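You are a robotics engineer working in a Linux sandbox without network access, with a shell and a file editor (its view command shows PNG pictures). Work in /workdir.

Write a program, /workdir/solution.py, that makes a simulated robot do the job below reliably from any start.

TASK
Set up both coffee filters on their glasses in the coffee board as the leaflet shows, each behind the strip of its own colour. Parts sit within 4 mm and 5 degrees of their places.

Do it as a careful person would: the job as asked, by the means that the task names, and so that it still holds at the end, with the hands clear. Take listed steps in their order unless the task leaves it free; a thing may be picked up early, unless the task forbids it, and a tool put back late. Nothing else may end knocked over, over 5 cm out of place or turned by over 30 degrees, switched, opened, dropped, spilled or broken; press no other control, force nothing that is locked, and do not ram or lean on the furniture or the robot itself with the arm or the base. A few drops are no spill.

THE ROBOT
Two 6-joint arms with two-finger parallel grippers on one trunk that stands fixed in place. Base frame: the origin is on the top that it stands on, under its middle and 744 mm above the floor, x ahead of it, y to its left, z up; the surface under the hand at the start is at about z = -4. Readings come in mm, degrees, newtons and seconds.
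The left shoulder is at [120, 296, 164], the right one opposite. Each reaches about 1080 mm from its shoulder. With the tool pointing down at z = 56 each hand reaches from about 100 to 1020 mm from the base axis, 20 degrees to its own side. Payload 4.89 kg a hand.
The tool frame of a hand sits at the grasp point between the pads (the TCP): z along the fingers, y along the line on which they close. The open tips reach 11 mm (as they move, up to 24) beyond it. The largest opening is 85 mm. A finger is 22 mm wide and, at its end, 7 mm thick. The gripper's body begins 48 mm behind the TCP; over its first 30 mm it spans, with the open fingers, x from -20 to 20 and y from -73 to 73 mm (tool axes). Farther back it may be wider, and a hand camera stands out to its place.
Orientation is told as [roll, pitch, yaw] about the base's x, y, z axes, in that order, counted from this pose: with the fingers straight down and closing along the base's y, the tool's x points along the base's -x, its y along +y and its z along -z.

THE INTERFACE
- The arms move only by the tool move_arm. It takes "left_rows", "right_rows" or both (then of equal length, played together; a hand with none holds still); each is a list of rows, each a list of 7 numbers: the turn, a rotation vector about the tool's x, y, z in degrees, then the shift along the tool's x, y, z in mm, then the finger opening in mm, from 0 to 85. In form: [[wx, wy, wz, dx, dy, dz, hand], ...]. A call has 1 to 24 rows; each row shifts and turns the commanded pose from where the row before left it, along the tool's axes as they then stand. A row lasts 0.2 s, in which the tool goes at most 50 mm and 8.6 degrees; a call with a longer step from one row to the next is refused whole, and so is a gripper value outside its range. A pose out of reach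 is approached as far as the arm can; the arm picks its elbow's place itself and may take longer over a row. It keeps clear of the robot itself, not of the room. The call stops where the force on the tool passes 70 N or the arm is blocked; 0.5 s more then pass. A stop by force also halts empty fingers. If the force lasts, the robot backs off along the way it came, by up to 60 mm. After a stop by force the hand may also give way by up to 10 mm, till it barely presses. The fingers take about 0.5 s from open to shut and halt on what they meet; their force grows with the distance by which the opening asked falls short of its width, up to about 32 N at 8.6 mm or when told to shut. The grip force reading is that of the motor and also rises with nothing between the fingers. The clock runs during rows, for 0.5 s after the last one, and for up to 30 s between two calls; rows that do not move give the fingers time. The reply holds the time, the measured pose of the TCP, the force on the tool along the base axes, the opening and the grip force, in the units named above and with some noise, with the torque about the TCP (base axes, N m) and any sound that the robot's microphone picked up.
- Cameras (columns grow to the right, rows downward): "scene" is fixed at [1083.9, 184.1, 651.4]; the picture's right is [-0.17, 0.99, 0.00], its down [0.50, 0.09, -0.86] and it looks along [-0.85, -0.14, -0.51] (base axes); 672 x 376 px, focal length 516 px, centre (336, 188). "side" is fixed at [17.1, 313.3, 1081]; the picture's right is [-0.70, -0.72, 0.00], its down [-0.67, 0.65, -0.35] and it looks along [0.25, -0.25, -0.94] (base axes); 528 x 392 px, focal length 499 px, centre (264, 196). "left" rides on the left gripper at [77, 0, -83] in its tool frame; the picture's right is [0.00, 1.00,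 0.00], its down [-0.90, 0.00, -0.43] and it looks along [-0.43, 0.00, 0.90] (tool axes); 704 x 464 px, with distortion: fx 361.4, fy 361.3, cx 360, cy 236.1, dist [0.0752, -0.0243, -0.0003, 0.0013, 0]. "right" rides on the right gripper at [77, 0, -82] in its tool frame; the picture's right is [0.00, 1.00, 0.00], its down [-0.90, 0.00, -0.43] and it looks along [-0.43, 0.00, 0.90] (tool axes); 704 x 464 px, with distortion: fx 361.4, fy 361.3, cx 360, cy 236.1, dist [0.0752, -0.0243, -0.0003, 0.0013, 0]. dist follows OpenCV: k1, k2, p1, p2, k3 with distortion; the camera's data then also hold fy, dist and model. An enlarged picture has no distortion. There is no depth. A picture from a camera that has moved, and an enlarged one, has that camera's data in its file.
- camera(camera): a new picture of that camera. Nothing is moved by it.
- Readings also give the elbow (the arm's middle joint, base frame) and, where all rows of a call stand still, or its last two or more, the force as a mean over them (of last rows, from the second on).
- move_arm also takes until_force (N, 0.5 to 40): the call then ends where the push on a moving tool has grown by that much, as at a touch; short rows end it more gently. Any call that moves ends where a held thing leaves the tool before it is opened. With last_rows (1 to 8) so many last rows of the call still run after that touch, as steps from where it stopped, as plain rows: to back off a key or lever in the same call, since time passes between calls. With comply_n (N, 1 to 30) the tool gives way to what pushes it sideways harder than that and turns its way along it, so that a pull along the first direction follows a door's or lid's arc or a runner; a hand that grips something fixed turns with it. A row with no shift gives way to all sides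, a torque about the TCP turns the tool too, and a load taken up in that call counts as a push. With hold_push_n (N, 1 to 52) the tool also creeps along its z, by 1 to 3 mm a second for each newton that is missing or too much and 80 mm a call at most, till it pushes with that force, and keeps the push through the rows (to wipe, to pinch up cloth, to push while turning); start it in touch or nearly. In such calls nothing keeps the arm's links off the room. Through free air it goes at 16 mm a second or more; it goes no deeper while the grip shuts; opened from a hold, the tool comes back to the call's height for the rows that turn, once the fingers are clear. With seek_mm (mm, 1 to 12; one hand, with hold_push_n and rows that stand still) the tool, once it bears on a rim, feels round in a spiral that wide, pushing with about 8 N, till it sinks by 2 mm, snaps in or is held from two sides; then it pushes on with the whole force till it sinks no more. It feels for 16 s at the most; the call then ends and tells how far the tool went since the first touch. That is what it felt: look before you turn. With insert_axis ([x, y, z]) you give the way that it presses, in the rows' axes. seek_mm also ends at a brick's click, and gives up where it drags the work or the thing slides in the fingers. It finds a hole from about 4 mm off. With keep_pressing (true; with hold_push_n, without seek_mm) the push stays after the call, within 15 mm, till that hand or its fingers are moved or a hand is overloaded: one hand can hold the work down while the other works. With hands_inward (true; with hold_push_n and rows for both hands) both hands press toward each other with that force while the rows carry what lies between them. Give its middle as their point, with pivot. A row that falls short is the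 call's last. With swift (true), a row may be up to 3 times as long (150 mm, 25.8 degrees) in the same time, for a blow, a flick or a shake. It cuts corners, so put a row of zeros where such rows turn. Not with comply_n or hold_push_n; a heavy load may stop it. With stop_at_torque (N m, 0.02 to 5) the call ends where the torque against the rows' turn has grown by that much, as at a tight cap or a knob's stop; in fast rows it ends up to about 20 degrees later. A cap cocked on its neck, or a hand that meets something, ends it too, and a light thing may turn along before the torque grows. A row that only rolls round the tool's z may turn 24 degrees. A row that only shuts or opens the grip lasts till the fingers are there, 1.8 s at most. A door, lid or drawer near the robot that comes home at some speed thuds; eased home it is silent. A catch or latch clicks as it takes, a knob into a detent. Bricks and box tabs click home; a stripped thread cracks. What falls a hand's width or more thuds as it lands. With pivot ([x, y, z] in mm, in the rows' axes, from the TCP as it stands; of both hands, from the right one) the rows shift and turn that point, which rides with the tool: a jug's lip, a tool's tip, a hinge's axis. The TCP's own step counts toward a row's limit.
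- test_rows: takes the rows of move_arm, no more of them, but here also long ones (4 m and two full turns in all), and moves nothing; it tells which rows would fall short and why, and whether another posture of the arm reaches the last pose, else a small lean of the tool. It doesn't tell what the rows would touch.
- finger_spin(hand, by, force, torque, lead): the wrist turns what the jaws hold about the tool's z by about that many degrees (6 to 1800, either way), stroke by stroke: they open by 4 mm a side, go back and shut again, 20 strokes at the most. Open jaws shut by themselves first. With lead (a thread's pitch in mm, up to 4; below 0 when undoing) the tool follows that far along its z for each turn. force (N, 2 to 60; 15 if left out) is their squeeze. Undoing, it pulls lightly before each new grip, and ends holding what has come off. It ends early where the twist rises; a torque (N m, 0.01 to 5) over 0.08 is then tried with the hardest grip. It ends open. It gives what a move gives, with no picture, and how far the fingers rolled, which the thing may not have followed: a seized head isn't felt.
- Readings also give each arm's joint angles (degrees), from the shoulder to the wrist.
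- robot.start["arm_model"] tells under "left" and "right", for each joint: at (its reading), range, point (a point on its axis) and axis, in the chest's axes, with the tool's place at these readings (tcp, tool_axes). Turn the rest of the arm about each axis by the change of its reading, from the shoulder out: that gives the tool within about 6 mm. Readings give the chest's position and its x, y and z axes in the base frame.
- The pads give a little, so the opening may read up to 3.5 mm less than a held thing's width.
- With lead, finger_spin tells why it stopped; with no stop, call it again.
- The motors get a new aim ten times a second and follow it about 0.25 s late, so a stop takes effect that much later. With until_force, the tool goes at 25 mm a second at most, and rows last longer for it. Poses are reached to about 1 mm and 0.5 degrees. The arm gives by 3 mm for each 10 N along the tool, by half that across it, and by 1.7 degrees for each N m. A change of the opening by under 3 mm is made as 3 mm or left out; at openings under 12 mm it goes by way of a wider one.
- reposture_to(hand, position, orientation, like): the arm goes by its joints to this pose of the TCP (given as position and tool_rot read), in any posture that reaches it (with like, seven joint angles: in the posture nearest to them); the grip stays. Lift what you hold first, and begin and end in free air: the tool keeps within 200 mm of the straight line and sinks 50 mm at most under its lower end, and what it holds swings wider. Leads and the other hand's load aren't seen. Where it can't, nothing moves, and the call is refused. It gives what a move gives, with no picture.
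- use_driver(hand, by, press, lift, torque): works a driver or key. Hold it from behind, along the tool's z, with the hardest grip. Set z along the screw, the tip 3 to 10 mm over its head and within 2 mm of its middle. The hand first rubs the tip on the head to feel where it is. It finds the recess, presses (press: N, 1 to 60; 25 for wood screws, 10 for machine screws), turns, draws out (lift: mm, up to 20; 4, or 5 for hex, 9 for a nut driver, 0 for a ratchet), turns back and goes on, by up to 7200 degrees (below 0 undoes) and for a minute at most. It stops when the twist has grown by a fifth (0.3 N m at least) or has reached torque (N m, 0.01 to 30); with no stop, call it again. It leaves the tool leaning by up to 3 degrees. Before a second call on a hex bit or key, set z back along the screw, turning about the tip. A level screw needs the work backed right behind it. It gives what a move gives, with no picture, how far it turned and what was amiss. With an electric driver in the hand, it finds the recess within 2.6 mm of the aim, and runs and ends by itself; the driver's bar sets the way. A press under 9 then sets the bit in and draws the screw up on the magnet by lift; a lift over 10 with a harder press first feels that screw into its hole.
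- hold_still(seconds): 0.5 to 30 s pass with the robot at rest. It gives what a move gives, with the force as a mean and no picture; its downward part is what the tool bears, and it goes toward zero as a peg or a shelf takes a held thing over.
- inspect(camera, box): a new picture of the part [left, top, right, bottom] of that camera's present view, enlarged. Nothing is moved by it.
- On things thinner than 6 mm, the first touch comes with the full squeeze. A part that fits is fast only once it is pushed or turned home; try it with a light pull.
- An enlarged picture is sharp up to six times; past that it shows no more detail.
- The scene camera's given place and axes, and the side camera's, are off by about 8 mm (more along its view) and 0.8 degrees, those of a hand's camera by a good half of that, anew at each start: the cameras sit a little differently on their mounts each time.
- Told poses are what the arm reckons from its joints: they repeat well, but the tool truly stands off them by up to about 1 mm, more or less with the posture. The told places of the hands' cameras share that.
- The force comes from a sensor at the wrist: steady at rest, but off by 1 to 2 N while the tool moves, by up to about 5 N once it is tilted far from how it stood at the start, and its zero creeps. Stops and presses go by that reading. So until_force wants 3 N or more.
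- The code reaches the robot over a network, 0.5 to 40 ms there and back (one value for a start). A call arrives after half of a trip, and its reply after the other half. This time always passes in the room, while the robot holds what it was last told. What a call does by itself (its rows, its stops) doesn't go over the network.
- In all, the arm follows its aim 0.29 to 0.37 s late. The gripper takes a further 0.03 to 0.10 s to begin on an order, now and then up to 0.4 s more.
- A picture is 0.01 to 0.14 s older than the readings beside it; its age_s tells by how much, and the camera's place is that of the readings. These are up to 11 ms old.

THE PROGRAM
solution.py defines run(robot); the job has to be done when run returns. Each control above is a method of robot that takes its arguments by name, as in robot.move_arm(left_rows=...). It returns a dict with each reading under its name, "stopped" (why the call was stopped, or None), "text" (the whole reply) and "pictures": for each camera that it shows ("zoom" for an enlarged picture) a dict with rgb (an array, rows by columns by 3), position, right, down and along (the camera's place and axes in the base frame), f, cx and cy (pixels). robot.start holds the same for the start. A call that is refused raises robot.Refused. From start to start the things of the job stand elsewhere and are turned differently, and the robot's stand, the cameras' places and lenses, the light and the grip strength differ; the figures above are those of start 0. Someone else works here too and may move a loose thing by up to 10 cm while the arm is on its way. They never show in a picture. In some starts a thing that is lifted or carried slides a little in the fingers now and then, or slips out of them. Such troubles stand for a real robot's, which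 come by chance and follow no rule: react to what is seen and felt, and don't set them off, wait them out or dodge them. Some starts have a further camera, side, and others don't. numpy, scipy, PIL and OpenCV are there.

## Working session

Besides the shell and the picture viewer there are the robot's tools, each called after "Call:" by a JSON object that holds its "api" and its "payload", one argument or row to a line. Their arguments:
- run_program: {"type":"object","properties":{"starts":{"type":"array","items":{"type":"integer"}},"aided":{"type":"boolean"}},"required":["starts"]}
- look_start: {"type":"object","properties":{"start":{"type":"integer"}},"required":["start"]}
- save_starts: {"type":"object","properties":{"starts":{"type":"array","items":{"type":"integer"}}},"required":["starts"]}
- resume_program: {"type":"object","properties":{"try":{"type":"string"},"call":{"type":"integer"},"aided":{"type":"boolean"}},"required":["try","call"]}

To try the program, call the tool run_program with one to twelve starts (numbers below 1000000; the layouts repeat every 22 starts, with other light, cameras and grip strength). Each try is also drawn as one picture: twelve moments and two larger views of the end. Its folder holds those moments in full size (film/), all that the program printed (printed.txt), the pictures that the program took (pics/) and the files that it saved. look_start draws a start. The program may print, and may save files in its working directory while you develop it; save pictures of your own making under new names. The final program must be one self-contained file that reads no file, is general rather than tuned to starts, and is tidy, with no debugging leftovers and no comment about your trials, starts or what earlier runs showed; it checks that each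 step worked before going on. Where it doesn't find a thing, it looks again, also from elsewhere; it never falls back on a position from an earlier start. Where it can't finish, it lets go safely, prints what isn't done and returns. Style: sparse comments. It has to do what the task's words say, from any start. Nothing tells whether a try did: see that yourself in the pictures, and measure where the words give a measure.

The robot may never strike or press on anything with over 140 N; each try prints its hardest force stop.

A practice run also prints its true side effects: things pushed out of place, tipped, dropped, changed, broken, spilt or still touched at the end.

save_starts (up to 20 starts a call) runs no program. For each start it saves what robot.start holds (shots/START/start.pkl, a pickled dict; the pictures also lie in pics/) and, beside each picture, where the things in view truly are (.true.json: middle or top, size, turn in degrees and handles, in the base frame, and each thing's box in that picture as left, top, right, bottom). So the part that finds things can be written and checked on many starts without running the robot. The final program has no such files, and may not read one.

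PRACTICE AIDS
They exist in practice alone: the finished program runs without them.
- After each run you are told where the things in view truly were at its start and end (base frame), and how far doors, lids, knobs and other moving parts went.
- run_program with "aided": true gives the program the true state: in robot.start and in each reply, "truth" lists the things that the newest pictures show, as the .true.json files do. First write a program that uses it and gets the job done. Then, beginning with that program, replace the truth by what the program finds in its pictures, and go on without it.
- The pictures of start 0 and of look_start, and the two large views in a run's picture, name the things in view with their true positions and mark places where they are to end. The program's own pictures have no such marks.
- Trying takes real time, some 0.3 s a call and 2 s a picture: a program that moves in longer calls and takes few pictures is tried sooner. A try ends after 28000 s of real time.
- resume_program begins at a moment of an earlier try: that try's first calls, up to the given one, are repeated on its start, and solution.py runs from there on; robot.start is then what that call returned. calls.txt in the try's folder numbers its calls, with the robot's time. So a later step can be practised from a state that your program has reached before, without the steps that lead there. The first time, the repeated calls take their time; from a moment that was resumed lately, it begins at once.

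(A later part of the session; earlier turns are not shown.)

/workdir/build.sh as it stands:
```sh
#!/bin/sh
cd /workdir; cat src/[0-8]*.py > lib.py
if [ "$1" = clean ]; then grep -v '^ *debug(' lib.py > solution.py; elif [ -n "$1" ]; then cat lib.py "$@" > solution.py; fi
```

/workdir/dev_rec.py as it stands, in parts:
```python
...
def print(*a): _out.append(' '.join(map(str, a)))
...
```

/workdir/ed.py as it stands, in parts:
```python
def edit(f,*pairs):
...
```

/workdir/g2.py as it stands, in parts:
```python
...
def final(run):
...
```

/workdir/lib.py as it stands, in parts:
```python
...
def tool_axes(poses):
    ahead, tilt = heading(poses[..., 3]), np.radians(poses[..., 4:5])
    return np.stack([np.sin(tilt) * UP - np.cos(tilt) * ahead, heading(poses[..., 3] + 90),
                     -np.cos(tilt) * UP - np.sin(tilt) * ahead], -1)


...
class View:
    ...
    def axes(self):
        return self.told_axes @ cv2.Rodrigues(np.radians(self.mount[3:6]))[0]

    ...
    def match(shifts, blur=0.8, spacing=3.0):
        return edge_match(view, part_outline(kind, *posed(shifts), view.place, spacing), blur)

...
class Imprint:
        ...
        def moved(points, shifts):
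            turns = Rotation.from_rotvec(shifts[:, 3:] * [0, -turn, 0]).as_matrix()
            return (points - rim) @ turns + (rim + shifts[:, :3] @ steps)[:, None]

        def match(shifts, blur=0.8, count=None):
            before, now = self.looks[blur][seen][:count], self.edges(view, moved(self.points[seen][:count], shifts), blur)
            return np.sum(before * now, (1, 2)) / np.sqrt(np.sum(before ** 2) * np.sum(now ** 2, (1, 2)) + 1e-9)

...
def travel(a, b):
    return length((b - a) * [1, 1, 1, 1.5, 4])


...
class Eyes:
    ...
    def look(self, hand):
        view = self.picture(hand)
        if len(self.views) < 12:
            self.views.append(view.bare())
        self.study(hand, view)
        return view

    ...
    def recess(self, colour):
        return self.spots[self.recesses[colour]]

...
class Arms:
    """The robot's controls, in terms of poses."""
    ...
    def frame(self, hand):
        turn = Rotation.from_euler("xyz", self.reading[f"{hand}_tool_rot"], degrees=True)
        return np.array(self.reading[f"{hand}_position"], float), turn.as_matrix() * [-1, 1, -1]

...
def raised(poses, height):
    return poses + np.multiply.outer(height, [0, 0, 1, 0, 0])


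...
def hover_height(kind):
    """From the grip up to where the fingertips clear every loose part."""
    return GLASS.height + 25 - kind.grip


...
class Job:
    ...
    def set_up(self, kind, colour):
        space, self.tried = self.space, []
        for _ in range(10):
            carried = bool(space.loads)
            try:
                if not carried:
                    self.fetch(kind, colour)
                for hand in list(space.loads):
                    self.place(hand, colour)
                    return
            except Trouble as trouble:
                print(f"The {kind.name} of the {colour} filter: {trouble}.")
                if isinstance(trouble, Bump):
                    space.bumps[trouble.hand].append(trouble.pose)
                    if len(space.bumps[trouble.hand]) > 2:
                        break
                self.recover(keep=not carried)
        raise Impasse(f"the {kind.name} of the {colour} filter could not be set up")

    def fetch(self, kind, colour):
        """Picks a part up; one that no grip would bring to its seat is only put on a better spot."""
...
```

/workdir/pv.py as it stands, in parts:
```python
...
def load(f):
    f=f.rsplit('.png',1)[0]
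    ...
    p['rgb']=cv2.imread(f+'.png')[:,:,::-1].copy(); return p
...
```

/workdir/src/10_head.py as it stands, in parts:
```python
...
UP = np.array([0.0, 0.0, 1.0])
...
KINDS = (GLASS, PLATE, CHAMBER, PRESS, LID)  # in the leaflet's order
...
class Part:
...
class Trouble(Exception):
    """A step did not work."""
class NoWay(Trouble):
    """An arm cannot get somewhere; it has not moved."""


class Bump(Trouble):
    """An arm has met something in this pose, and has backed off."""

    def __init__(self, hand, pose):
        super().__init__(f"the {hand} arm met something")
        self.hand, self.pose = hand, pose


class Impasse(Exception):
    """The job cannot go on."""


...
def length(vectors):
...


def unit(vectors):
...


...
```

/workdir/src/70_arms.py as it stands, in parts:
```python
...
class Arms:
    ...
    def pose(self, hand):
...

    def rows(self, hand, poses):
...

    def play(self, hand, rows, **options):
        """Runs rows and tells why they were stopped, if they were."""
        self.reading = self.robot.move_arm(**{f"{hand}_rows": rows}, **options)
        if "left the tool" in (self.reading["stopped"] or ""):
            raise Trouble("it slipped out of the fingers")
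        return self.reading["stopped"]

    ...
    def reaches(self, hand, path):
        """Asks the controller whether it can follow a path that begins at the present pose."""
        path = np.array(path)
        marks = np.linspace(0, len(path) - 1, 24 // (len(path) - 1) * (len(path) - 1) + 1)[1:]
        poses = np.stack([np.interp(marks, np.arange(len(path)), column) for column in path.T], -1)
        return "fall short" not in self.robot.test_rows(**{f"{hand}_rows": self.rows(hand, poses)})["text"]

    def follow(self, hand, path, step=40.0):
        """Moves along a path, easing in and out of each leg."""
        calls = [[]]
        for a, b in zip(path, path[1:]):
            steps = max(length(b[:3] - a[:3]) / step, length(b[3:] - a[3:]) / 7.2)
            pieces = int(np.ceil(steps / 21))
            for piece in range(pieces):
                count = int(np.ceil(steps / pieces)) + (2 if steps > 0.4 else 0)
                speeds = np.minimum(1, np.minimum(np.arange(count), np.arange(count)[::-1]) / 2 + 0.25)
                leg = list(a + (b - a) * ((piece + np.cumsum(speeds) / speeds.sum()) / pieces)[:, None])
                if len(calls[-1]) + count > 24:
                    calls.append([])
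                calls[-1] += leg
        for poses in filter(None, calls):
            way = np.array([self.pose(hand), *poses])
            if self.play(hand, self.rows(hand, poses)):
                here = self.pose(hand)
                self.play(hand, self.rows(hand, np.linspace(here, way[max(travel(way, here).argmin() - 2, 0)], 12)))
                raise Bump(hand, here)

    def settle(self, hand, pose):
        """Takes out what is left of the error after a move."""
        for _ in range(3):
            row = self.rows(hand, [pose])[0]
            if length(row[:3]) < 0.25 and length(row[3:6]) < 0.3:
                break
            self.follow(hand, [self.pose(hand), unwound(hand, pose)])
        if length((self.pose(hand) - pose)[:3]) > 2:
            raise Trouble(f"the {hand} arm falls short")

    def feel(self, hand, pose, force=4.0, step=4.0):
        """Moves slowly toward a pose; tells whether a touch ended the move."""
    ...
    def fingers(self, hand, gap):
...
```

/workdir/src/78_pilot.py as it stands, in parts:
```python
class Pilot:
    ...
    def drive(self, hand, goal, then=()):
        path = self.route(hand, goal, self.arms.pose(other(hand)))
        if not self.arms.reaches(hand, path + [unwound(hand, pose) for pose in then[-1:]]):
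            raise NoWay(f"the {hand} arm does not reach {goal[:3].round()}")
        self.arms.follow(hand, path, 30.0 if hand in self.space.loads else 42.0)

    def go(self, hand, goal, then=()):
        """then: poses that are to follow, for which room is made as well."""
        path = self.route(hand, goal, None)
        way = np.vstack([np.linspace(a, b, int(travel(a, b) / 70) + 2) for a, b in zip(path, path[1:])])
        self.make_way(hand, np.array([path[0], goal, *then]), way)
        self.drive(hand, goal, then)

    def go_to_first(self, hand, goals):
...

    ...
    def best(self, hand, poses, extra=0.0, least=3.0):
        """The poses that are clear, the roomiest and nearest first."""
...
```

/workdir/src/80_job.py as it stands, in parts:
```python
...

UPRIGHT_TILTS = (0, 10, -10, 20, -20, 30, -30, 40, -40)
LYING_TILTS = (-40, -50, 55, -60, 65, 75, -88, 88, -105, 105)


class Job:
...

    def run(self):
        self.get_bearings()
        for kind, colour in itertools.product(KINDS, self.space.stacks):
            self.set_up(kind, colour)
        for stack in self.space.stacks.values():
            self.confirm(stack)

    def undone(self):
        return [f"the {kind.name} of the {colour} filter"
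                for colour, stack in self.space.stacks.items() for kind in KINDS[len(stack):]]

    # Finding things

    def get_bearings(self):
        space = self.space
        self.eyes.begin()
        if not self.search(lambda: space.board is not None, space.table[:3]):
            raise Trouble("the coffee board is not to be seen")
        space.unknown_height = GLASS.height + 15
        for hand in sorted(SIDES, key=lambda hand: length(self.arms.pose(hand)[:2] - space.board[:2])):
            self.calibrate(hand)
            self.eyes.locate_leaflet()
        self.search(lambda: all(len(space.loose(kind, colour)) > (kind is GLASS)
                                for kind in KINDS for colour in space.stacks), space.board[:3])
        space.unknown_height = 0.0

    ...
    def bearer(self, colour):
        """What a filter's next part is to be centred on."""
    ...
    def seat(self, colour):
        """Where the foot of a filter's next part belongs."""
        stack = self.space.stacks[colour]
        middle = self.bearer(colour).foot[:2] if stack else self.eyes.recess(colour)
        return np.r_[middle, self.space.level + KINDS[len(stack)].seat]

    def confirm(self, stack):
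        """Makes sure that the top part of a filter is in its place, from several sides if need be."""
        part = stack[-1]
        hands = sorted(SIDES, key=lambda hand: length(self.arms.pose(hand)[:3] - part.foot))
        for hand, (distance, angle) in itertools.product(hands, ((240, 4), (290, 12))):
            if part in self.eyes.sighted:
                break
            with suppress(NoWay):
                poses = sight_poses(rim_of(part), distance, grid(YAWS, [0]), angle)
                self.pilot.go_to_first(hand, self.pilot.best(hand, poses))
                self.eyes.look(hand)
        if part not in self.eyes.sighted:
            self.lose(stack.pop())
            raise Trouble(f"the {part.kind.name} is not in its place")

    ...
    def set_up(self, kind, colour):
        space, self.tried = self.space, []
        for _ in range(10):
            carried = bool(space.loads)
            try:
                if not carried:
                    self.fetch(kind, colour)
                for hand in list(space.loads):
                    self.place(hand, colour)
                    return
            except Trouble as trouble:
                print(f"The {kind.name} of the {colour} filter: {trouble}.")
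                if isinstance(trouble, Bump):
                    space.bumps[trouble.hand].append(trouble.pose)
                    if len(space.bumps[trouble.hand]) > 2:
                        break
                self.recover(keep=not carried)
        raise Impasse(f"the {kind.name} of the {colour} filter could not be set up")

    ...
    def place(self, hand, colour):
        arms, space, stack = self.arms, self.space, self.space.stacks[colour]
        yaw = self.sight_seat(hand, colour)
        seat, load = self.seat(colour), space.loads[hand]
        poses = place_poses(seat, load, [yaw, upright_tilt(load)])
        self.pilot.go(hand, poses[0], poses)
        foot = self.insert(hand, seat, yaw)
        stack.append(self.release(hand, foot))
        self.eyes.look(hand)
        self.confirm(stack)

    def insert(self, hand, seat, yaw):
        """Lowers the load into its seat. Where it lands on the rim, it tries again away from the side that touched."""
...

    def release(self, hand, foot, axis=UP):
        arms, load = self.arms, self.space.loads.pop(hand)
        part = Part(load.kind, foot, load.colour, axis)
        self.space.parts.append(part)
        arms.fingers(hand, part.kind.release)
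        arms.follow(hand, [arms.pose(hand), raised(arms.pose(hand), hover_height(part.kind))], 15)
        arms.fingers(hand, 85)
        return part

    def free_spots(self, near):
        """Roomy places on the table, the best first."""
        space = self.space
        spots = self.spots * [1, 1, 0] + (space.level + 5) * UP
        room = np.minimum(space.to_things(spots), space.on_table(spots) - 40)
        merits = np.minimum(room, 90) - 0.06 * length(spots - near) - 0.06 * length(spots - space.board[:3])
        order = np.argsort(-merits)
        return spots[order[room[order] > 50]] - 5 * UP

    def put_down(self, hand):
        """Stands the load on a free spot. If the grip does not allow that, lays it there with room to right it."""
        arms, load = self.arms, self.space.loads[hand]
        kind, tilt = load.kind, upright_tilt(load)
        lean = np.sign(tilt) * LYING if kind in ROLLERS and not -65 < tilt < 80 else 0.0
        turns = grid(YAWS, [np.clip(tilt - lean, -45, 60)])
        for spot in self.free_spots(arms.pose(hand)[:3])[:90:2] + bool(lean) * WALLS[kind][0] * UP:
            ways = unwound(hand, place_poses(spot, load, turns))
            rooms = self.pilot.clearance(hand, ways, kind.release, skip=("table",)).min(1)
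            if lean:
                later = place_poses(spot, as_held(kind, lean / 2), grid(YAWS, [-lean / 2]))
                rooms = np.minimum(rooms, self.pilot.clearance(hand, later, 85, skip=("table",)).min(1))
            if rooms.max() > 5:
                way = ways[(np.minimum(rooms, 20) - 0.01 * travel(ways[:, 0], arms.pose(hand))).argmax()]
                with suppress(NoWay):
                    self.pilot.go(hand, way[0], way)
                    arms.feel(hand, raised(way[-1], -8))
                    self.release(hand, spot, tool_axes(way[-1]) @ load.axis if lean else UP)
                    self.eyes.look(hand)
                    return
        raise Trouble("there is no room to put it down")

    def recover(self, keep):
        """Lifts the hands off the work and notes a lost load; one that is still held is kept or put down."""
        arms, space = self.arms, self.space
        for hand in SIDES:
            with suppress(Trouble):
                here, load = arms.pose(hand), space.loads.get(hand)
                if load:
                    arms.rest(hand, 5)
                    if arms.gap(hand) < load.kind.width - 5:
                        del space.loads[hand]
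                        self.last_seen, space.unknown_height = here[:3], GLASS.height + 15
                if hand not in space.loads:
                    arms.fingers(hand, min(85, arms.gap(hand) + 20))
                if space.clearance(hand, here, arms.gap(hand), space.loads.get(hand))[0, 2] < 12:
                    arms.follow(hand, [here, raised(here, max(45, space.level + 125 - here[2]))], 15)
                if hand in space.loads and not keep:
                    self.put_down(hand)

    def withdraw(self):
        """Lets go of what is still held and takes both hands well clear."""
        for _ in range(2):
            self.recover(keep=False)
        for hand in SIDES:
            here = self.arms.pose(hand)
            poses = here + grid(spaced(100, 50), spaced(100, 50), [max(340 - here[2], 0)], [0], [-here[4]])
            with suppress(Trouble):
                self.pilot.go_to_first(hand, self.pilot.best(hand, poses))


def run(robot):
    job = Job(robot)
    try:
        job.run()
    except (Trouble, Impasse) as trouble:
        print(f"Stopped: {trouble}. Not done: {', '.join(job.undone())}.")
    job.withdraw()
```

```bash
cd /workdir && cat ed.py && python - <<'E'
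from ed import edit
edit('src/10_head.py',
 ('"""An arm cannot get somewhere; it has not moved."""','"""An arm cannot get somewhere."""'),
 (('class Bump(Trouble):','class Impasse'),'''class Bump(NoWay):
    """An arm has met something in this pose, and has backed off."""

    def __init__(self, hand, pose):
        super().__init__(f"the {hand} arm met something")
        self.pose = pose


'''))
edit('src/70_arms.py',
 ('''    def play(self, hand, rows, **options):
        """Runs rows and tells why they were stopped, if they were."""
        self.reading = self.robot.move_arm(**{f"{hand}_rows": rows}, **options)
''','''    def send(self, control, hand, rows, **options):
        try:
            return control(**{f"{hand}_rows": rows}, **options)
        except self.robot.Refused as refusal:
            raise NoWay(f"a move of the {hand} arm was refused ({refusal})") from refusal

    def play(self, hand, rows, **options):
        """Runs rows and tells why they were stopped, if they were."""
        self.reading = self.send(self.robot.move_arm, hand, rows, **options)
'''),
 ('''self.robot.test_rows(**{f"{hand}_rows": self.rows(hand, poses)})["text"]''','''self.send(self.robot.test_rows, hand, self.rows(hand, poses))["text"]'''),
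 ('''            if self.play(hand, self.rows(hand, poses)):
                here = self.pose(hand)
                self.play(hand, self.rows(hand, np.linspace(here, way[max(travel(way, here).argmin() - 2, 0)], 12)))
                raise Bump(hand, here)
''','''            stopped, here = self.play(hand, self.rows(hand, poses)), self.pose(hand)
            if stopped or length(self.rows(hand, way[-1:])[0][:6]) > 5:
                self.back_off(hand, way[max(travel(way, here).argmin() - 2, 0)])
                raise Bump(hand, here) if stopped else NoWay(f"the {hand} arm falls short")

    def back_off(self, hand, pose, count=12):
        """Goes to a pose nearby, however the hand has come to stand."""
        turn, shift = np.reshape(self.rows(hand, [pose])[0][:6], (2, 3)) / count
        shifts = Rotation.from_rotvec(-np.outer(range(count), turn), degrees=True).apply(shift)
        self.play(hand, [np.r_[turn, step, self.orders[hand]].tolist() for step in shifts])
'''),
 ('raise Trouble(f"the {hand} arm falls short")','raise NoWay(f"the {hand} arm falls short")'))
edit('src/78_pilot.py',
 ('''        self.arms.follow(hand, path, 30.0 if hand in self.space.loads else 42.0)
''','''        try:
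            self.arms.follow(hand, path, 30.0 if hand in self.space.loads else 42.0)
        except Bump as bump:
            self.space.bumps[hand].append(bump.pose)
            if len(self.space.bumps[hand]) > 2:
                raise Impasse(f"the {hand} arm keeps meeting something") from bump
            raise
'''))
edit('src/80_job.py',
 (('    def run(self):','    # Finding things'),'''    def run(self):
        self.get_bearings()
        for _ in range(2):
            for kind, colour in self.undone():
                self.set_up(kind, colour)
            for stack in self.space.stacks.values():
                with suppress(Trouble):
                    self.confirm(stack)
            if not self.undone():
                return
        raise Impasse("a lid does not stay in its place")

    def undone(self):
        stacks = self.space.stacks
        return [(kind, colour) for count, kind in enumerate(KINDS) for colour in stacks if len(stacks[colour]) <= count]

'''),
 ('raise Trouble("the coffee board is not to be seen")','raise Impasse("the coffee board is not to be seen")'),
 ('''        """Where the foot of a filter's next part belongs."""
        stack = self.space.stacks[colour]
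        middle = self.bearer(colour).foot[:2] if stack else self.eyes.recess(colour)
''','''        """Where the foot of a filter's next part belongs. Its play is used to keep the filter over the recess."""
        stack, middle = self.space.stacks[colour], self.eyes.recess(colour)
        if stack:
            drift = self.bearer(colour).foot[:2] - middle
            middle = middle + unit(drift) * max(length(drift) - PLAY, 0)
'''),
 ('''LYING_TILTS = (''','''PLAY = 0.8  # how far off centre a part may be set on the one below
LYING_TILTS = ('''),
 ('''                if isinstance(trouble, Bump):
                    space.bumps[trouble.hand].append(trouble.pose)
                    if len(space.bumps[trouble.hand]) > 2:
                        break
''',''),
 ('''        foot = self.insert(hand, seat, yaw)
        stack.append(self.release(hand, foot))
        self.eyes.look(hand)
''','''        stack.append(Part(load.kind, self.insert(hand, seat, yaw), load.colour))
        self.release(hand, stack[-1])
'''),
 (('    def release(self','    def free_spots'),'''    def release(self, hand, part):
        """Lets go of the load, which rests as the part given, and looks at it."""
        arms = self.arms
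        del self.space.loads[hand]
        self.space.parts.append(part)
        arms.fingers(hand, part.kind.release)
        arms.follow(hand, [arms.pose(hand), raised(arms.pose(hand), hover_height(part.kind))], 15)
        arms.fingers(hand, 85)
        self.eyes.look(hand)

'''),
 ('''                with suppress(NoWay):
                    self.pilot.go(hand, way[0], way)
                    arms.feel(hand, raised(way[-1], -8))
                    self.release(hand, spot, tool_axes(way[-1]) @ load.axis if lean else UP)
                    self.eyes.look(hand)
                    return
''','''                try:
                    self.pilot.go(hand, way[0], way)
                except NoWay:
                    continue
                arms.feel(hand, raised(way[-1], -8))
                self.release(hand, Part(kind, spot, load.colour, tool_axes(way[-1]) @ load.axis if lean else UP))
                return
'''),
 ('''    except (Trouble, Impasse) as trouble:
        print(f"Stopped: {trouble}. Not done: {', '.join(job.undone())}.")
    job.withdraw()''','''    except Impasse as impasse:
        undone = ", ".join(f"the {kind.name} of the {colour} filter" for kind, colour in job.undone())
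        print(f"Stopped: {impasse}. Not in place: {undone or 'nothing'}.")
    finally:
        job.withdraw()'''),
 ('''            with suppress(Trouble):
                self.pilot.go_to_first(hand, self.pilot.best(hand, poses))


def run''','''            with suppress(Trouble, Impasse):
                self.pilot.go_to_first(hand, self.pilot.best(hand, poses))


def run'''),
 ('''        for _ in range(2):
            self.recover(keep=False)''','''        for _ in range(2):
            with suppress(Impasse):
                self.recover(keep=False)'''))
import re
s=open('src/80_job.py').read()
s=s.replace('''UPRIGHT_TILTS = (0, 10, -10, 20, -20, 30, -30, 40, -40)
PLAY = 0.8  # how far off centre a part may be set on the one below
''','''PLAY = 0.8  # how far off centre a part may be set on the one below
UPRIGHT_TILTS = (0, 10, -10, 20, -20, 30, -30, 40, -40)
''')
open('src/80_job.py','w').write(s)
E
sed -n 66,86p src/10_head.py; ./build.sh; python -c "import lib"; cat src/30_view.py src/40_room.py src/52_detect.py; cat dev_drop.py dev_dropx.py
```

```text
def edit(f,*pairs):
    f='/workdir/'+f; s=open(f).read()
    for a,b in pairs:
        if isinstance(a,tuple):
            i=s.index(a[0]); j=s.index(a[1],i) if a[1] else len(s); s=s[:i]+b+s[j:]
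        else:
            assert a in s,(f,a); s=s.replace(a,b)
    open(f,'w').write(s)
    """A step did not work."""


class NoWay(Trouble):
    """An arm cannot get somewhere."""


class Bump(NoWay):
    """An arm has met something in this pose, and has backed off."""

    def __init__(self, hand, pose):
        super().__init__(f"the {hand} arm met something")
        self.pose = pose


class Impasse(Exception):
    """The job cannot go on."""


def wrap(angle):
    return (angle + 180) % 360 - 180


# ---------------------------------------------------------------- pictures

CONTRASTS = np.array([[0.33, 1.2, 0.4], [0.34, -1.2, 0.4], [0.33, 0.0, -0.8]], np.float32)
FAINT = 0.006  # a slope that is as likely grain as an edge


class View:
    """A picture and its camera. The mount (shift, turn, change of focal length) corrects the told camera."""

    def __init__(self, picture, mount, blockers):
        self.mount, self.blockers = mount, blockers
        self.told_place = np.array(picture["position"], float)
        self.told_axes = np.array([picture[key] for key in ("right", "down", "along")], float).T
        self.focal = np.array([picture["f"], picture.get("fy", picture["f"])], float)
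        self.centre = np.array([picture["cx"], picture["cy"]], float) - 0.5
        self.dist = np.array(picture.get("dist", np.zeros(5)), float)
        self.rgb = np.asarray(picture["rgb"], np.uint8)
        self.tensors = {}

    @property
    def place(self):
        return self.told_place + self.told_axes @ self.mount[:3]

    @property
    def axes(self):
        return self.told_axes @ cv2.Rodrigues(np.radians(self.mount[3:6]))[0]

    def project(self, points):
        local = (np.asarray(points, float) - self.place) @ self.axes
        depth = np.maximum(local[..., 2], 1.0)
        x, y = local[..., 0] / depth, local[..., 1] / depth
        k1, k2, p1, p2, k3 = self.dist
        r2 = x * x + y * y
        gain = 1 + r2 * (k1 + r2 * (k2 + r2 * k3))
        bent = np.stack([x * gain + 2 * p1 * x * y + p2 * (r2 + 2 * x * x),
                         y * gain + 2 * p2 * x * y + p1 * (r2 + 2 * y * y)], -1)
        return np.where(r2[..., None] < 2.5, bent, -9) * self.focal * (1 + self.mount[6]) + self.centre

    def bare(self):
        """A copy that does not share the bulky edge images."""
        view = copy.copy(self)
        view.tensors = {}
        return view

    def from_tool(self, place, axes):
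        """The same picture in the tool's frame, in which the camera has this place and these axes."""
        view = copy.copy(self)
        view.robot_depth, view.table_tone = self.robot_depth, self.table_tone
        view.told_place, view.told_axes = place, axes
        return view

    def scale(self, point):
        """Pixels per mm at a point."""
        return self.focal[0] / max((point - self.told_place) @ self.told_axes[:, 2], 1.0)

    def sees(self, points, border=3):
        """Which points lie in the picture and are not hidden by the robot."""
        points = np.asarray(points, float)
        pixels = self.project(points)
        inside = ((pixels > border) & (pixels < np.array(self.rgb.shape[1::-1]) - 1 - border)).all(-1)
        return inside & (sample(self.robot_depth, pixels, cv2.INTER_NEAREST) > length(points - self.place))

    @cached_property
    def robot_depth(self):
        depth = np.full(self.rgb.shape[:2], 1e5, np.float32)
        for corners in sorted(self.blockers, key=lambda c: -length(c.mean(0) - self.place)):
            local = (corners - self.place) @ self.axes
            if local[:, 2].max() > 20 and not ((local.min(0) < 0) & (local.max(0) > 0)).all():
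                flat = local[:, :2] / np.maximum(local[:, 2:], 10)
                flat *= 1 + self.dist[0] * np.minimum(length(flat), 0.85)[:, None] ** 2
                hull = cv2.convexHull((flat * self.focal + self.centre).astype(np.int32))
                cv2.fillConvexPoly(depth, hull, float(length(local.mean(0))))
        return depth

    @cached_property
    def tones(self):
        """Redness, blueness and brightness of each pixel, as logarithms."""
        red, green, blue = cv2.split(np.log(cv2.GaussianBlur(self.rgb.astype(np.float32), (0, 0), 0.8) + 6))
        return cv2.merge([red - green, blue - green, green])

    @cached_property
    def table_tone(self):
        """The commonest green among the places where the table may be."""
        spots = grid(np.arange(-100, 600, 6), np.arange(-650, 650, 6), [0])
        tones = sample(self.tones, self.project(spots[self.sees(spots)]))
        tones = np.vstack([tones, self.tones[::40, ::40].reshape(-1, 3)])
        weights = np.clip(-0.02 - tones[:, 0], 0.002, 0.1) * (tones[:, 1] < 0.02) * (tones[:, 2] > 3.8)
        counts, reds, blues = np.histogram2d(*tones[:, :2].T, 60, [[-0.9, 0.3]] * 2, weights=weights)
        i, j = np.unravel_index(ndimage.gaussian_filter(counts, 1.5).argmax(), counts.shape)
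        off = length(tones[:, :2] - [reds[i] + 0.01, blues[j] + 0.01])
        return np.median(tones[off <= max(0.08, off.min())], 0)

    @cached_property
    def contrasts(self):
        return np.sqrt((self.rgb + np.float32(6)) / np.exp(self.table_tone[2])) @ CONTRASTS

    def slopes(self, blur):
        if blur not in self.tensors:
            self.tensors[blur] = edge_tensor(self.contrasts, blur)
        return self.tensors[blur]

    def tone(self, points):
        """The tones at points, counted from the table's."""
        return sample(self.tones, self.project(points)) - self.table_tone


def edge_tensor(image, blur):
    """The colour gradient's structure tensor: its trace, and its direction as a doubled angle."""
    image = cv2.GaussianBlur(image, (0, 0), blur)
    dx, dy = (cv2.Sobel(image, -1, k, 1 - k, scale=blur / 8) for k in (1, 0))
    xx, yy, xy = (sum(cv2.split(product)) for product in (dx * dx, dy * dy, dx * dy))
    return cv2.merge([xx + yy, xx - yy, 2 * xy])


def sample(image, pixels, how=cv2.INTER_LINEAR):
    flat = np.asarray(pixels, np.float32).reshape(-1, 2)
    padded = np.zeros((len(flat) // 1024 + 1, 1024, 2), np.float32)
    padded.reshape(-1, 2)[:len(flat)] = flat
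    values = cv2.remap(image, padded, None, how, borderMode=cv2.BORDER_REPLICATE)
    return values.reshape(-1, *image.shape[2:])[:len(flat)].reshape(pixels.shape[:-1] + image.shape[2:])


def is_table(tone):
    red, blue, bright = np.moveaxis(tone, -1, 0)
    return (red > -0.16) & (red + 0.35 * blue < 0.09) & (blue > -0.2) & (blue < 0.14) & (bright > -0.8)


def is_wood(tone):
    red, blue, bright = np.moveaxis(tone, -1, 0)
    return (red + 0.4 * blue > 0.33) & (blue > -0.55) & (bright > -1.15) & (bright < 0.3)


def is_paper(tone):
    red, blue, bright = np.moveaxis(tone, -1, 0)
    return (red + 0.35 * blue > 0.12) & (red < 0.42) & (bright > -0.3)


# ---------------------------------------------------------------- the room

def climb(score, start, steps, rounds=6):
    """Pattern search; the score takes many candidates at once."""
    best, steps = np.array(start, float), np.array(steps, float)
    moves = grid(*[(0, -1, 1) if step else (0,) for step in steps])
    for _ in range(rounds):
        for _ in range(10):
            scores = score(best + moves * steps)
            best += moves[scores.argmax()] * steps
            if scores.argmax() == 0:
                break
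        steps *= 0.6
    return best, scores.max()


def find_table(views, level):
    """The table top as an upright frame at its middle, and its half sizes."""
    step = 12
    axis = np.arange(-1320, 1321, step)
    cells = grid(axis, axis, [level])
    green, other = np.zeros((2, len(cells)))
    for view in views:
        steep = unit(view.place - cells)[:, 2]
        weight = view.sees(cells) * (steep > 0.25) * np.minimum(1, 600 * steep / length(view.place - cells))
        table = is_table(view.tone(cells))
        green, other = np.maximum(green, weight * table), np.maximum(other, weight * ~table)
    votes = (np.where(green > 0.3 * other, 1.0, -0.5 * (other > 0)) - 0.01).reshape(len(axis), -1)
    best = -np.inf, None, None
    for yaw in np.arange(-45.0, 45.0):
        turned = ndimage.rotate(votes, -yaw, reshape=False, order=1)
        spans = [slice(len(axis) // 2 - 30, len(axis) // 2 + 30)] * 2
        for k in (0, 1) * 3:
            sums = np.cumsum(np.r_[0, turned[:, spans[1]].sum(1) if k == 0 else turned[spans[0]].sum(0)])
            end = max(1, (sums - np.minimum.accumulate(sums)).argmax())
            spans[k] = slice(sums[:end].argmin(), end)
        total = turned[tuple(spans)].sum()
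        if total > best[0]:
            best = total, yaw, np.array([[axis[span.start], axis[span.stop - 1]] for span in spans])
    _, yaw, limits = best
    return np.r_[from_frame([0, 0, level, yaw], np.r_[limits.mean(1), 0]), yaw], (np.ptp(limits, axis=1) + step) / 2


def board_likeness(view, frames):
    """How well a picture shows wood, two bright strips and table all round at each of these frames."""
    frames = frames[:, None]
    wood = grid([-118, -100, -20, 0, 20, 100, 118], [-48, -20, 20, 48], [BOARD[2]])
    strips = grid([-83, -65, -47, 47, 65, 83], [STRIP_Y - 2, STRIP_Y + 2], [BOARD[2]])
    around = np.vstack([grid(np.linspace(-110, 110, 6), [-72, 72], [11]), grid([-142, 142], [-40, 0, 40], [11])])
    wood, strips, around = (from_frame(frames, points) for points in (wood, strips, around))
    tones = view.tone(wood)
    lift = view.tone(strips)[..., 2] - np.median(tones[..., 2], axis=1)[:, None]
    return (0.5 * (is_wood(tones) & view.sees(wood)).mean(1) + 0.3 * np.clip(lift / 0.45, 0, 1).mean(1)
            + 0.2 * is_table(view.tone(around)).mean(1))


def find_board(view, level):
    """The board's rough frame, with the strips on its -y side, or None."""
    step = 4
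    offsets = spaced(1.6 * (view.place[2] - level), step)
    cells = grid(view.place[0] + offsets, view.place[1] + offsets, [level + BOARD[2]])
    wood = (is_wood(view.tone(cells)) & view.sees(cells)).reshape(len(offsets), -1)
    labels, _ = ndimage.label(ndimage.binary_opening(ndimage.binary_closing(wood), iterations=2))
    shares = np.bincount(labels.ravel()) * step ** 2 / (4 * BOARD[0] * BOARD[1])
    best = None, 0.6
    for label in np.flatnonzero((shares > 0.2) & (shares < 2.2)):
        middle = cells[labels.ravel() == label].mean(0)
        frames = grid(*[spaced(40, 10)] * 2, [level], np.arange(0, 360, 8)) + np.r_[middle[:2], 0, 0]
        for frame in frames[np.argsort(-board_likeness(view, frames))[:4]]:
            found = climb(lambda many: board_likeness(view, many), frame, [6, 6, 0, 4], 4)
            best = max(best, found, key=lambda pair: pair[1])
    return best[0]


def read_strips(view, board):
    """The x of each colour's recess in the board's frame, or None unless both strips are plain to see."""
    xs = np.array([-RECESS_X, RECESS_X])
    strips, wood = (from_frame(board, [grid(x + spaced(20, 5), [y], [BOARD[2]]) for x in xs])
                    for y in (STRIP_Y, STRIP_Y + 11))
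    yellowness = np.median(view.tone(strips) @ [1, -1, 0], 1)
    lift = np.median((view.tone(strips) - view.tone(wood))[..., 2], 1)
    if view.sees(strips).mean() < 0.8 or lift.min() < 0.22 or np.ptp(yellowness) < 0.4:
        return None
    return dict(zip(("silver", "gold"), xs[np.argsort(yellowness)]))


def find_leaflet(views, board):
    """The frame at the middle of the leaflet's front edge, from its outline against the table."""
    def on_sheet(xs, heights):
        return np.array([[x, z * np.tan(LEAFLET_LEAN), z] for x in xs for z in heights])

    across, heights = np.linspace(-200, 200, 9), [8, 20, 50, 90, 140, 200, 250]
    sheet = on_sheet(across, heights)
    beside = np.vstack([on_sheet([-235, -220, 220, 235], heights[:4]), grid(across, [-8, -22], [0])])

    def likeness(frames):
        inner, outer = from_frame(frames[:, None], sheet), from_frame(frames[:, None], beside)
        total = np.zeros(len(frames))
        for view in views:
            tones, seen = view.tone(inner), view.sees(inner)
            paper = (seen & is_paper(tones)).sum(1)
            votes = paper - 3.0 * (seen & is_table(tones)).sum(1)
            tones, seen = view.tone(outer), view.sees(outer)
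            votes += 0.4 * np.minimum((seen & is_table(tones)).sum(1), paper) - (seen & is_paper(tones)).sum(1)
            total += votes * min(1.0, 600 / length(view.place - board[:3]))
        return total

    guesses = grid(np.arange(-240, 241, 30), np.arange(90, 400, 20), [0], np.arange(-36, 37, 9))
    frames = np.c_[from_frame(board, guesses[:, :3]), board[3] + guesses[:, 3]]
    found = [climb(likeness, frame, [12, 12, 0, 4], 4) for frame in frames[np.argsort(-likeness(frames))[:4]]]
    return max(found, key=lambda pair: pair[1])[0]


def find_rings(view, level):
    """Where a picture shows a ring like the rim of a part that stands at this level: (kind, foot) pairs."""
    eye, size = view.place, 800
    height = eye[2] - level
    step = height / 330
    offsets = (np.arange(0, size, 8) + 3.5 - size / 2) * step
    coarse = view.project(grid(eye[0] + offsets, eye[1] + offsets, [level])).reshape(size // 8, -1, 2)
    trace, cosine, sine = cv2.split(edge_tensor(sample(view.contrasts, cv2.resize(coarse, (size, size))), 0.9))
    for kind in KINDS:
        radius, rim, _ = CIRCLES[kind][0]
        if height < rim + 70:
            continue
        pitch = step * (height - rim) / height
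        span = int(radius / pitch) + 3
        rows, columns = np.mgrid[-span:span + 1, -span:span + 1]
        ring = np.exp(-(np.hypot(rows, columns) - radius / pitch) ** 2 / 1.5)
        ring = ring / ring.sum() * np.exp(2j * np.arctan2(rows, columns))
        score = sum(cv2.filter2D(term / (trace + FAINT ** 2), -1, kernel)
                    for term, kernel in ((cosine, ring.real), (sine, ring.imag)))
        for cell in np.argwhere((score > 0.3) & (score == cv2.dilate(score, np.ones((span, span))))):
            yield kind, np.r_[eye[:2] + (cell - size / 2) * pitch, level]


def ring_tones(view, foot, radii, height):
    """The tones that are to be seen on circles round an upright part's axis."""
    points = foot + np.multiply.outer(radii, COMPASS).reshape(-1, 3) + height * UP
    seen = view.sees(points)
    return view.tone(points[seen] if seen.any() else points)


def metal_tones(view, kind, foot):
    radii, height = {PLATE: ((14, 22, 33), 14), CHAMBER: ((25.3, 26.2), 54.5), PRESS: ((11, 15, 19), 3),
                     LID: ((16, 21, 26), 10)}[kind]
    return ring_tones(view, foot, radii, height)


def colour_of(tones):
    return "gold" if np.percentile(tones[:, 0] - tones[:, 1], 70) > 0.3 else "silver"


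def looks_like(view, kind, foot):
    """A glass has a dark rim, a chamber a dark inside and a lid a dark knob; plates and presses are all metal."""
    def brightness(radii, height, share=50):
        return np.percentile(ring_tones(view, foot, radii, height)[:, 2], share)

    if kind is GLASS:
        inner, *rim, outer = view.tone(foot + np.multiply.outer([23, 27, 28.5, 32], COMPASS) + 74.5 * UP)[..., 2]
        red, blue, bright = np.median(ring_tones(view, foot, (6, 14, 20), 74.5), 0)
        return (np.median(np.minimum(inner, outer) - np.minimum(*rim)) > 0.1 and bright > -0.8
                and np.hypot(red, blue) < 0.16)
    metal = metal_tones(view, kind, foot)
    dull = np.percentile(metal[:, 2], 25)
    if kind is CHAMBER:
        return brightness((4, 10, 15, 20), 52, 80) < min(-0.8, dull - 0.5)
    if is_table(metal).mean() > 0.4 or dull < -1.4 or is_table(ring_tones(view, foot, [kind.radius + 8], 5)).mean() < 0.2:
        return False
    return (brightness((2, 4.5), kind.height - 4) < dull - 0.2) == (kind is LID)


def in_view(view, part):
    """The share of an upright part's rim that a picture takes in."""
    return view.sees(rim_of(part) + part.kind.radius * COMPASS).mean() * (unit(view.place - rim_of(part))[2] > 0.35)


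def overlap(view, one, another):
    apart = length(np.cross(rim_of(another) - rim_of(one), unit(view.place - rim_of(one))))
    return apart < 0.6 * (one.kind.radius + another.kind.radius)


def find_parts(view, level, allowed):
    """The parts that a picture shows standing at this level, at places that are allowed."""
    found = []
    for kind, foot in find_rings(view, level):
        if in_view(view, Part(kind, foot)) > 0.55 and allowed(Part(kind, foot)) and looks_like(view, kind, foot):
            part = fit_part(view, kind, foot, 2.5)
            if part.support > 0.55 and looks_like(view, kind, part.foot):
                part.colour = "" if kind is GLASS else colour_of(metal_tones(view, kind, part.foot))
                found.append(part)
    return [part for part in found if not any(one.support > part.support and overlap(view, one, part) for one in found)]


DROP = dict(armed=False, rng=None)
_play = Arms.play
def play(self, hand, rows, **o):
    if DROP['armed'] and not o and length(np.array(rows)[:, 3:6]).sum() > 5:
        k = DROP['rows']; DROP['rows'] -= len(rows)
        if k < len(rows):
            DROP['armed'] = False
            rows = [list(r) for r in rows[:k + 2]]
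            for r in rows[k:]: r[6] = min(85.0, self.gap(hand) + 8)
            with suppress(Trouble): _play(self, hand, rows)
            debug('  DROP at', self.pose(hand).round())
            raise Trouble('it slipped out of the fingers')
    return _play(self, hand, rows, **o)
Arms.play = play


def job_run(self):
    self.get_bearings(); sp = self.space; rng = np.random.default_rng(int(abs(sp.board[0]) * 1000)); rb = self.arms.robot
    for kind, colour in list(itertools.product(KINDS[::-1], sp.stacks)) * 2:
        if not sp.loose(kind, colour): continue
        self.tried = []; rb.tag = f'{colour} {kind.name}'
        try:
            part = sp.loose(kind, colour)[0]; seat = np.r_[self.eyes.recess(colour), sp.level + kind.seat]
            hand = self.pick(part, self.grasps(part, seat))
            DROP.update(armed=True, rows=int(rng.integers(0, 8)))
            self.pilot.go_to_first(hand, self.pilot.best(hand, sight_poses(seat, 215, grid(YAWS, [upright_tilt(sp.loads[hand])]), 5)))
            DROP['armed'] = False; self.recover(False); continue
        except Trouble as t:
            self.recover(False)
            if 'slipped' not in str(t): print(t); continue
        here = self.arms.pose(hand)[:3]; T = {}
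        for cam in ('scene', hand):
            T.update({(t['name'], tuple(t['centre'])): t for t in rb.camera(camera=cam)['truth']})
        T = [t for t in T.values() if kind.name in t['name'] and (kind is GLASS or colour in t['name'])]
        if not T: print('RESULT', kind.name, 'unseen'); continue
        t = min(T, key=lambda t: length(t['centre'] - here))
        print('RESULT', kind.name, 'from', round(here[2]), 'moved', round(length((t['centre'] - here)[:2])), 'tilt', t['tilt'], 'z', round(t['foot_top_z'][0] - sp.level))
        rb.tag += ' fallen'
        for d, a in ((300, 12), (380, 25), (220, 25))[:3 if t['tilt'] else 1]:
            with suppress(NoWay):
                self.pilot.go_to_first(hand, self.pilot.best(hand, sight_poses(np.array(t['centre']), d, grid(YAWS, [0]), a), 30 * rng.random(36))); self.eyes.look(hand)
        self.last_seen, sp.unknown_height = None, 0.0
        if t['tilt'] or t['foot_top_z'][0] > sp.level + 5: sp.parts.append(Part(Kind('x', 42., t['foot_top_z'][1] - sp.level, 0, 0, 0, 0, 0, 0), np.r_[t['centre'][:2], sp.level], axis=unit(np.array([.2, 0, 1]))))
Job.run = job_run
```

```bash
cd /workdir && python - <<'E'
from ed import edit
edit('src/80_job.py',
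 ('''                    self.place(hand, colour)
                    return
''','''                    self.place(hand, colour)
'''),
 ('''                self.recover(keep=not carried)
''','''                self.recover(keep=not carried)
            if (kind, colour) not in self.undone():
                return
'''))
E
./build.sh; cat > g5.py <<'E'
import pickle,glob,re,numpy as np,sys
import lib as m
from scipy.spatial.transform import Rotation
E=[]
for run in sorted(glob.glob('runs/015*')+glob.glob('runs/02*')):
    try: R=pickle.load(open(run+'/replies.pkl','rb'))
    except Exception: continue
    last=R[0][2]
    for n,(nm,kw,o) in enumerate(R):
        if nm=='move_arm':
            hand='left' if 'left_rows' in kw else 'right'
            class X: start=last
            A=m.Arms(X); place,axes=A.frame(hand)
            for r in kw[hand+'_rows']:
                place=place+axes@np.array(r[3:6]); axes=axes@Rotation.from_rotvec(r[:3],degrees=True).as_matrix()
            A.reading=o; p,a=A.frame(hand)
            if not o['stopped']: E.append((round(float(np.hypot(np.linalg.norm(p-place),np.degrees(Rotation.from_matrix(a.T@axes).magnitude()))),1),run[5:],n))
            last=o
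print(len(E),np.percentile([e[0] for e in E],[50,90,99]),sorted(E)[::-1][:10])
E
python g5.py; ./build.sh dev_rec.py
```

```text
3275 [0.7 1.3 2.7] [(268.8, '020_start209', 418), (20.9, '020_start208', 117), (4.1, '015_start98', 147), (4.0, '015_start94', 314), (4.0, '015_start94', 271), (3.9, '015_start101', 204), (3.7, '015_start94', 297), (3.6, '020_start208', 441), (3.6, '015_start98', 297), (3.5, '020_start209', 375)]
```

```bash
cd /workdir && sed -i 's/way\[-1:\])\[0\]\[:6\]) > 5:/way[-1:])[0][:6]) > 10:/' src/70_arms.py && grep -n "> 10:" src/70_arms.py && ./build.sh dev_rec.py && cat > g6.py <<'E'
import glob,sys,numpy as np,re
from g2 import final,K
for run in sorted(glob.glob(f'runs/{sys.argv[1]}*')):
    try: rec,T=final(run)
    except Exception as e: print(run,e); continue
    out=open(run+'/out.txt').read()
    print(run[5:],' '.join(f"{np.linalg.norm(T[c,k][0]-rec[c]):.1f}{'T' if T[c,k][1] else ''}" if (c,k) in T else '---' for c in rec for k in K), out.strip().split('\n')[-1])
    for l in out.split('\n'):
        if l and not re.match(r"  insert|.* call \d+ t |real",l): print('     ',l[:140])
E
```

```text
73:            if stopped or length(self.rows(hand, way[-1:])[0][:6]) > 10:
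```

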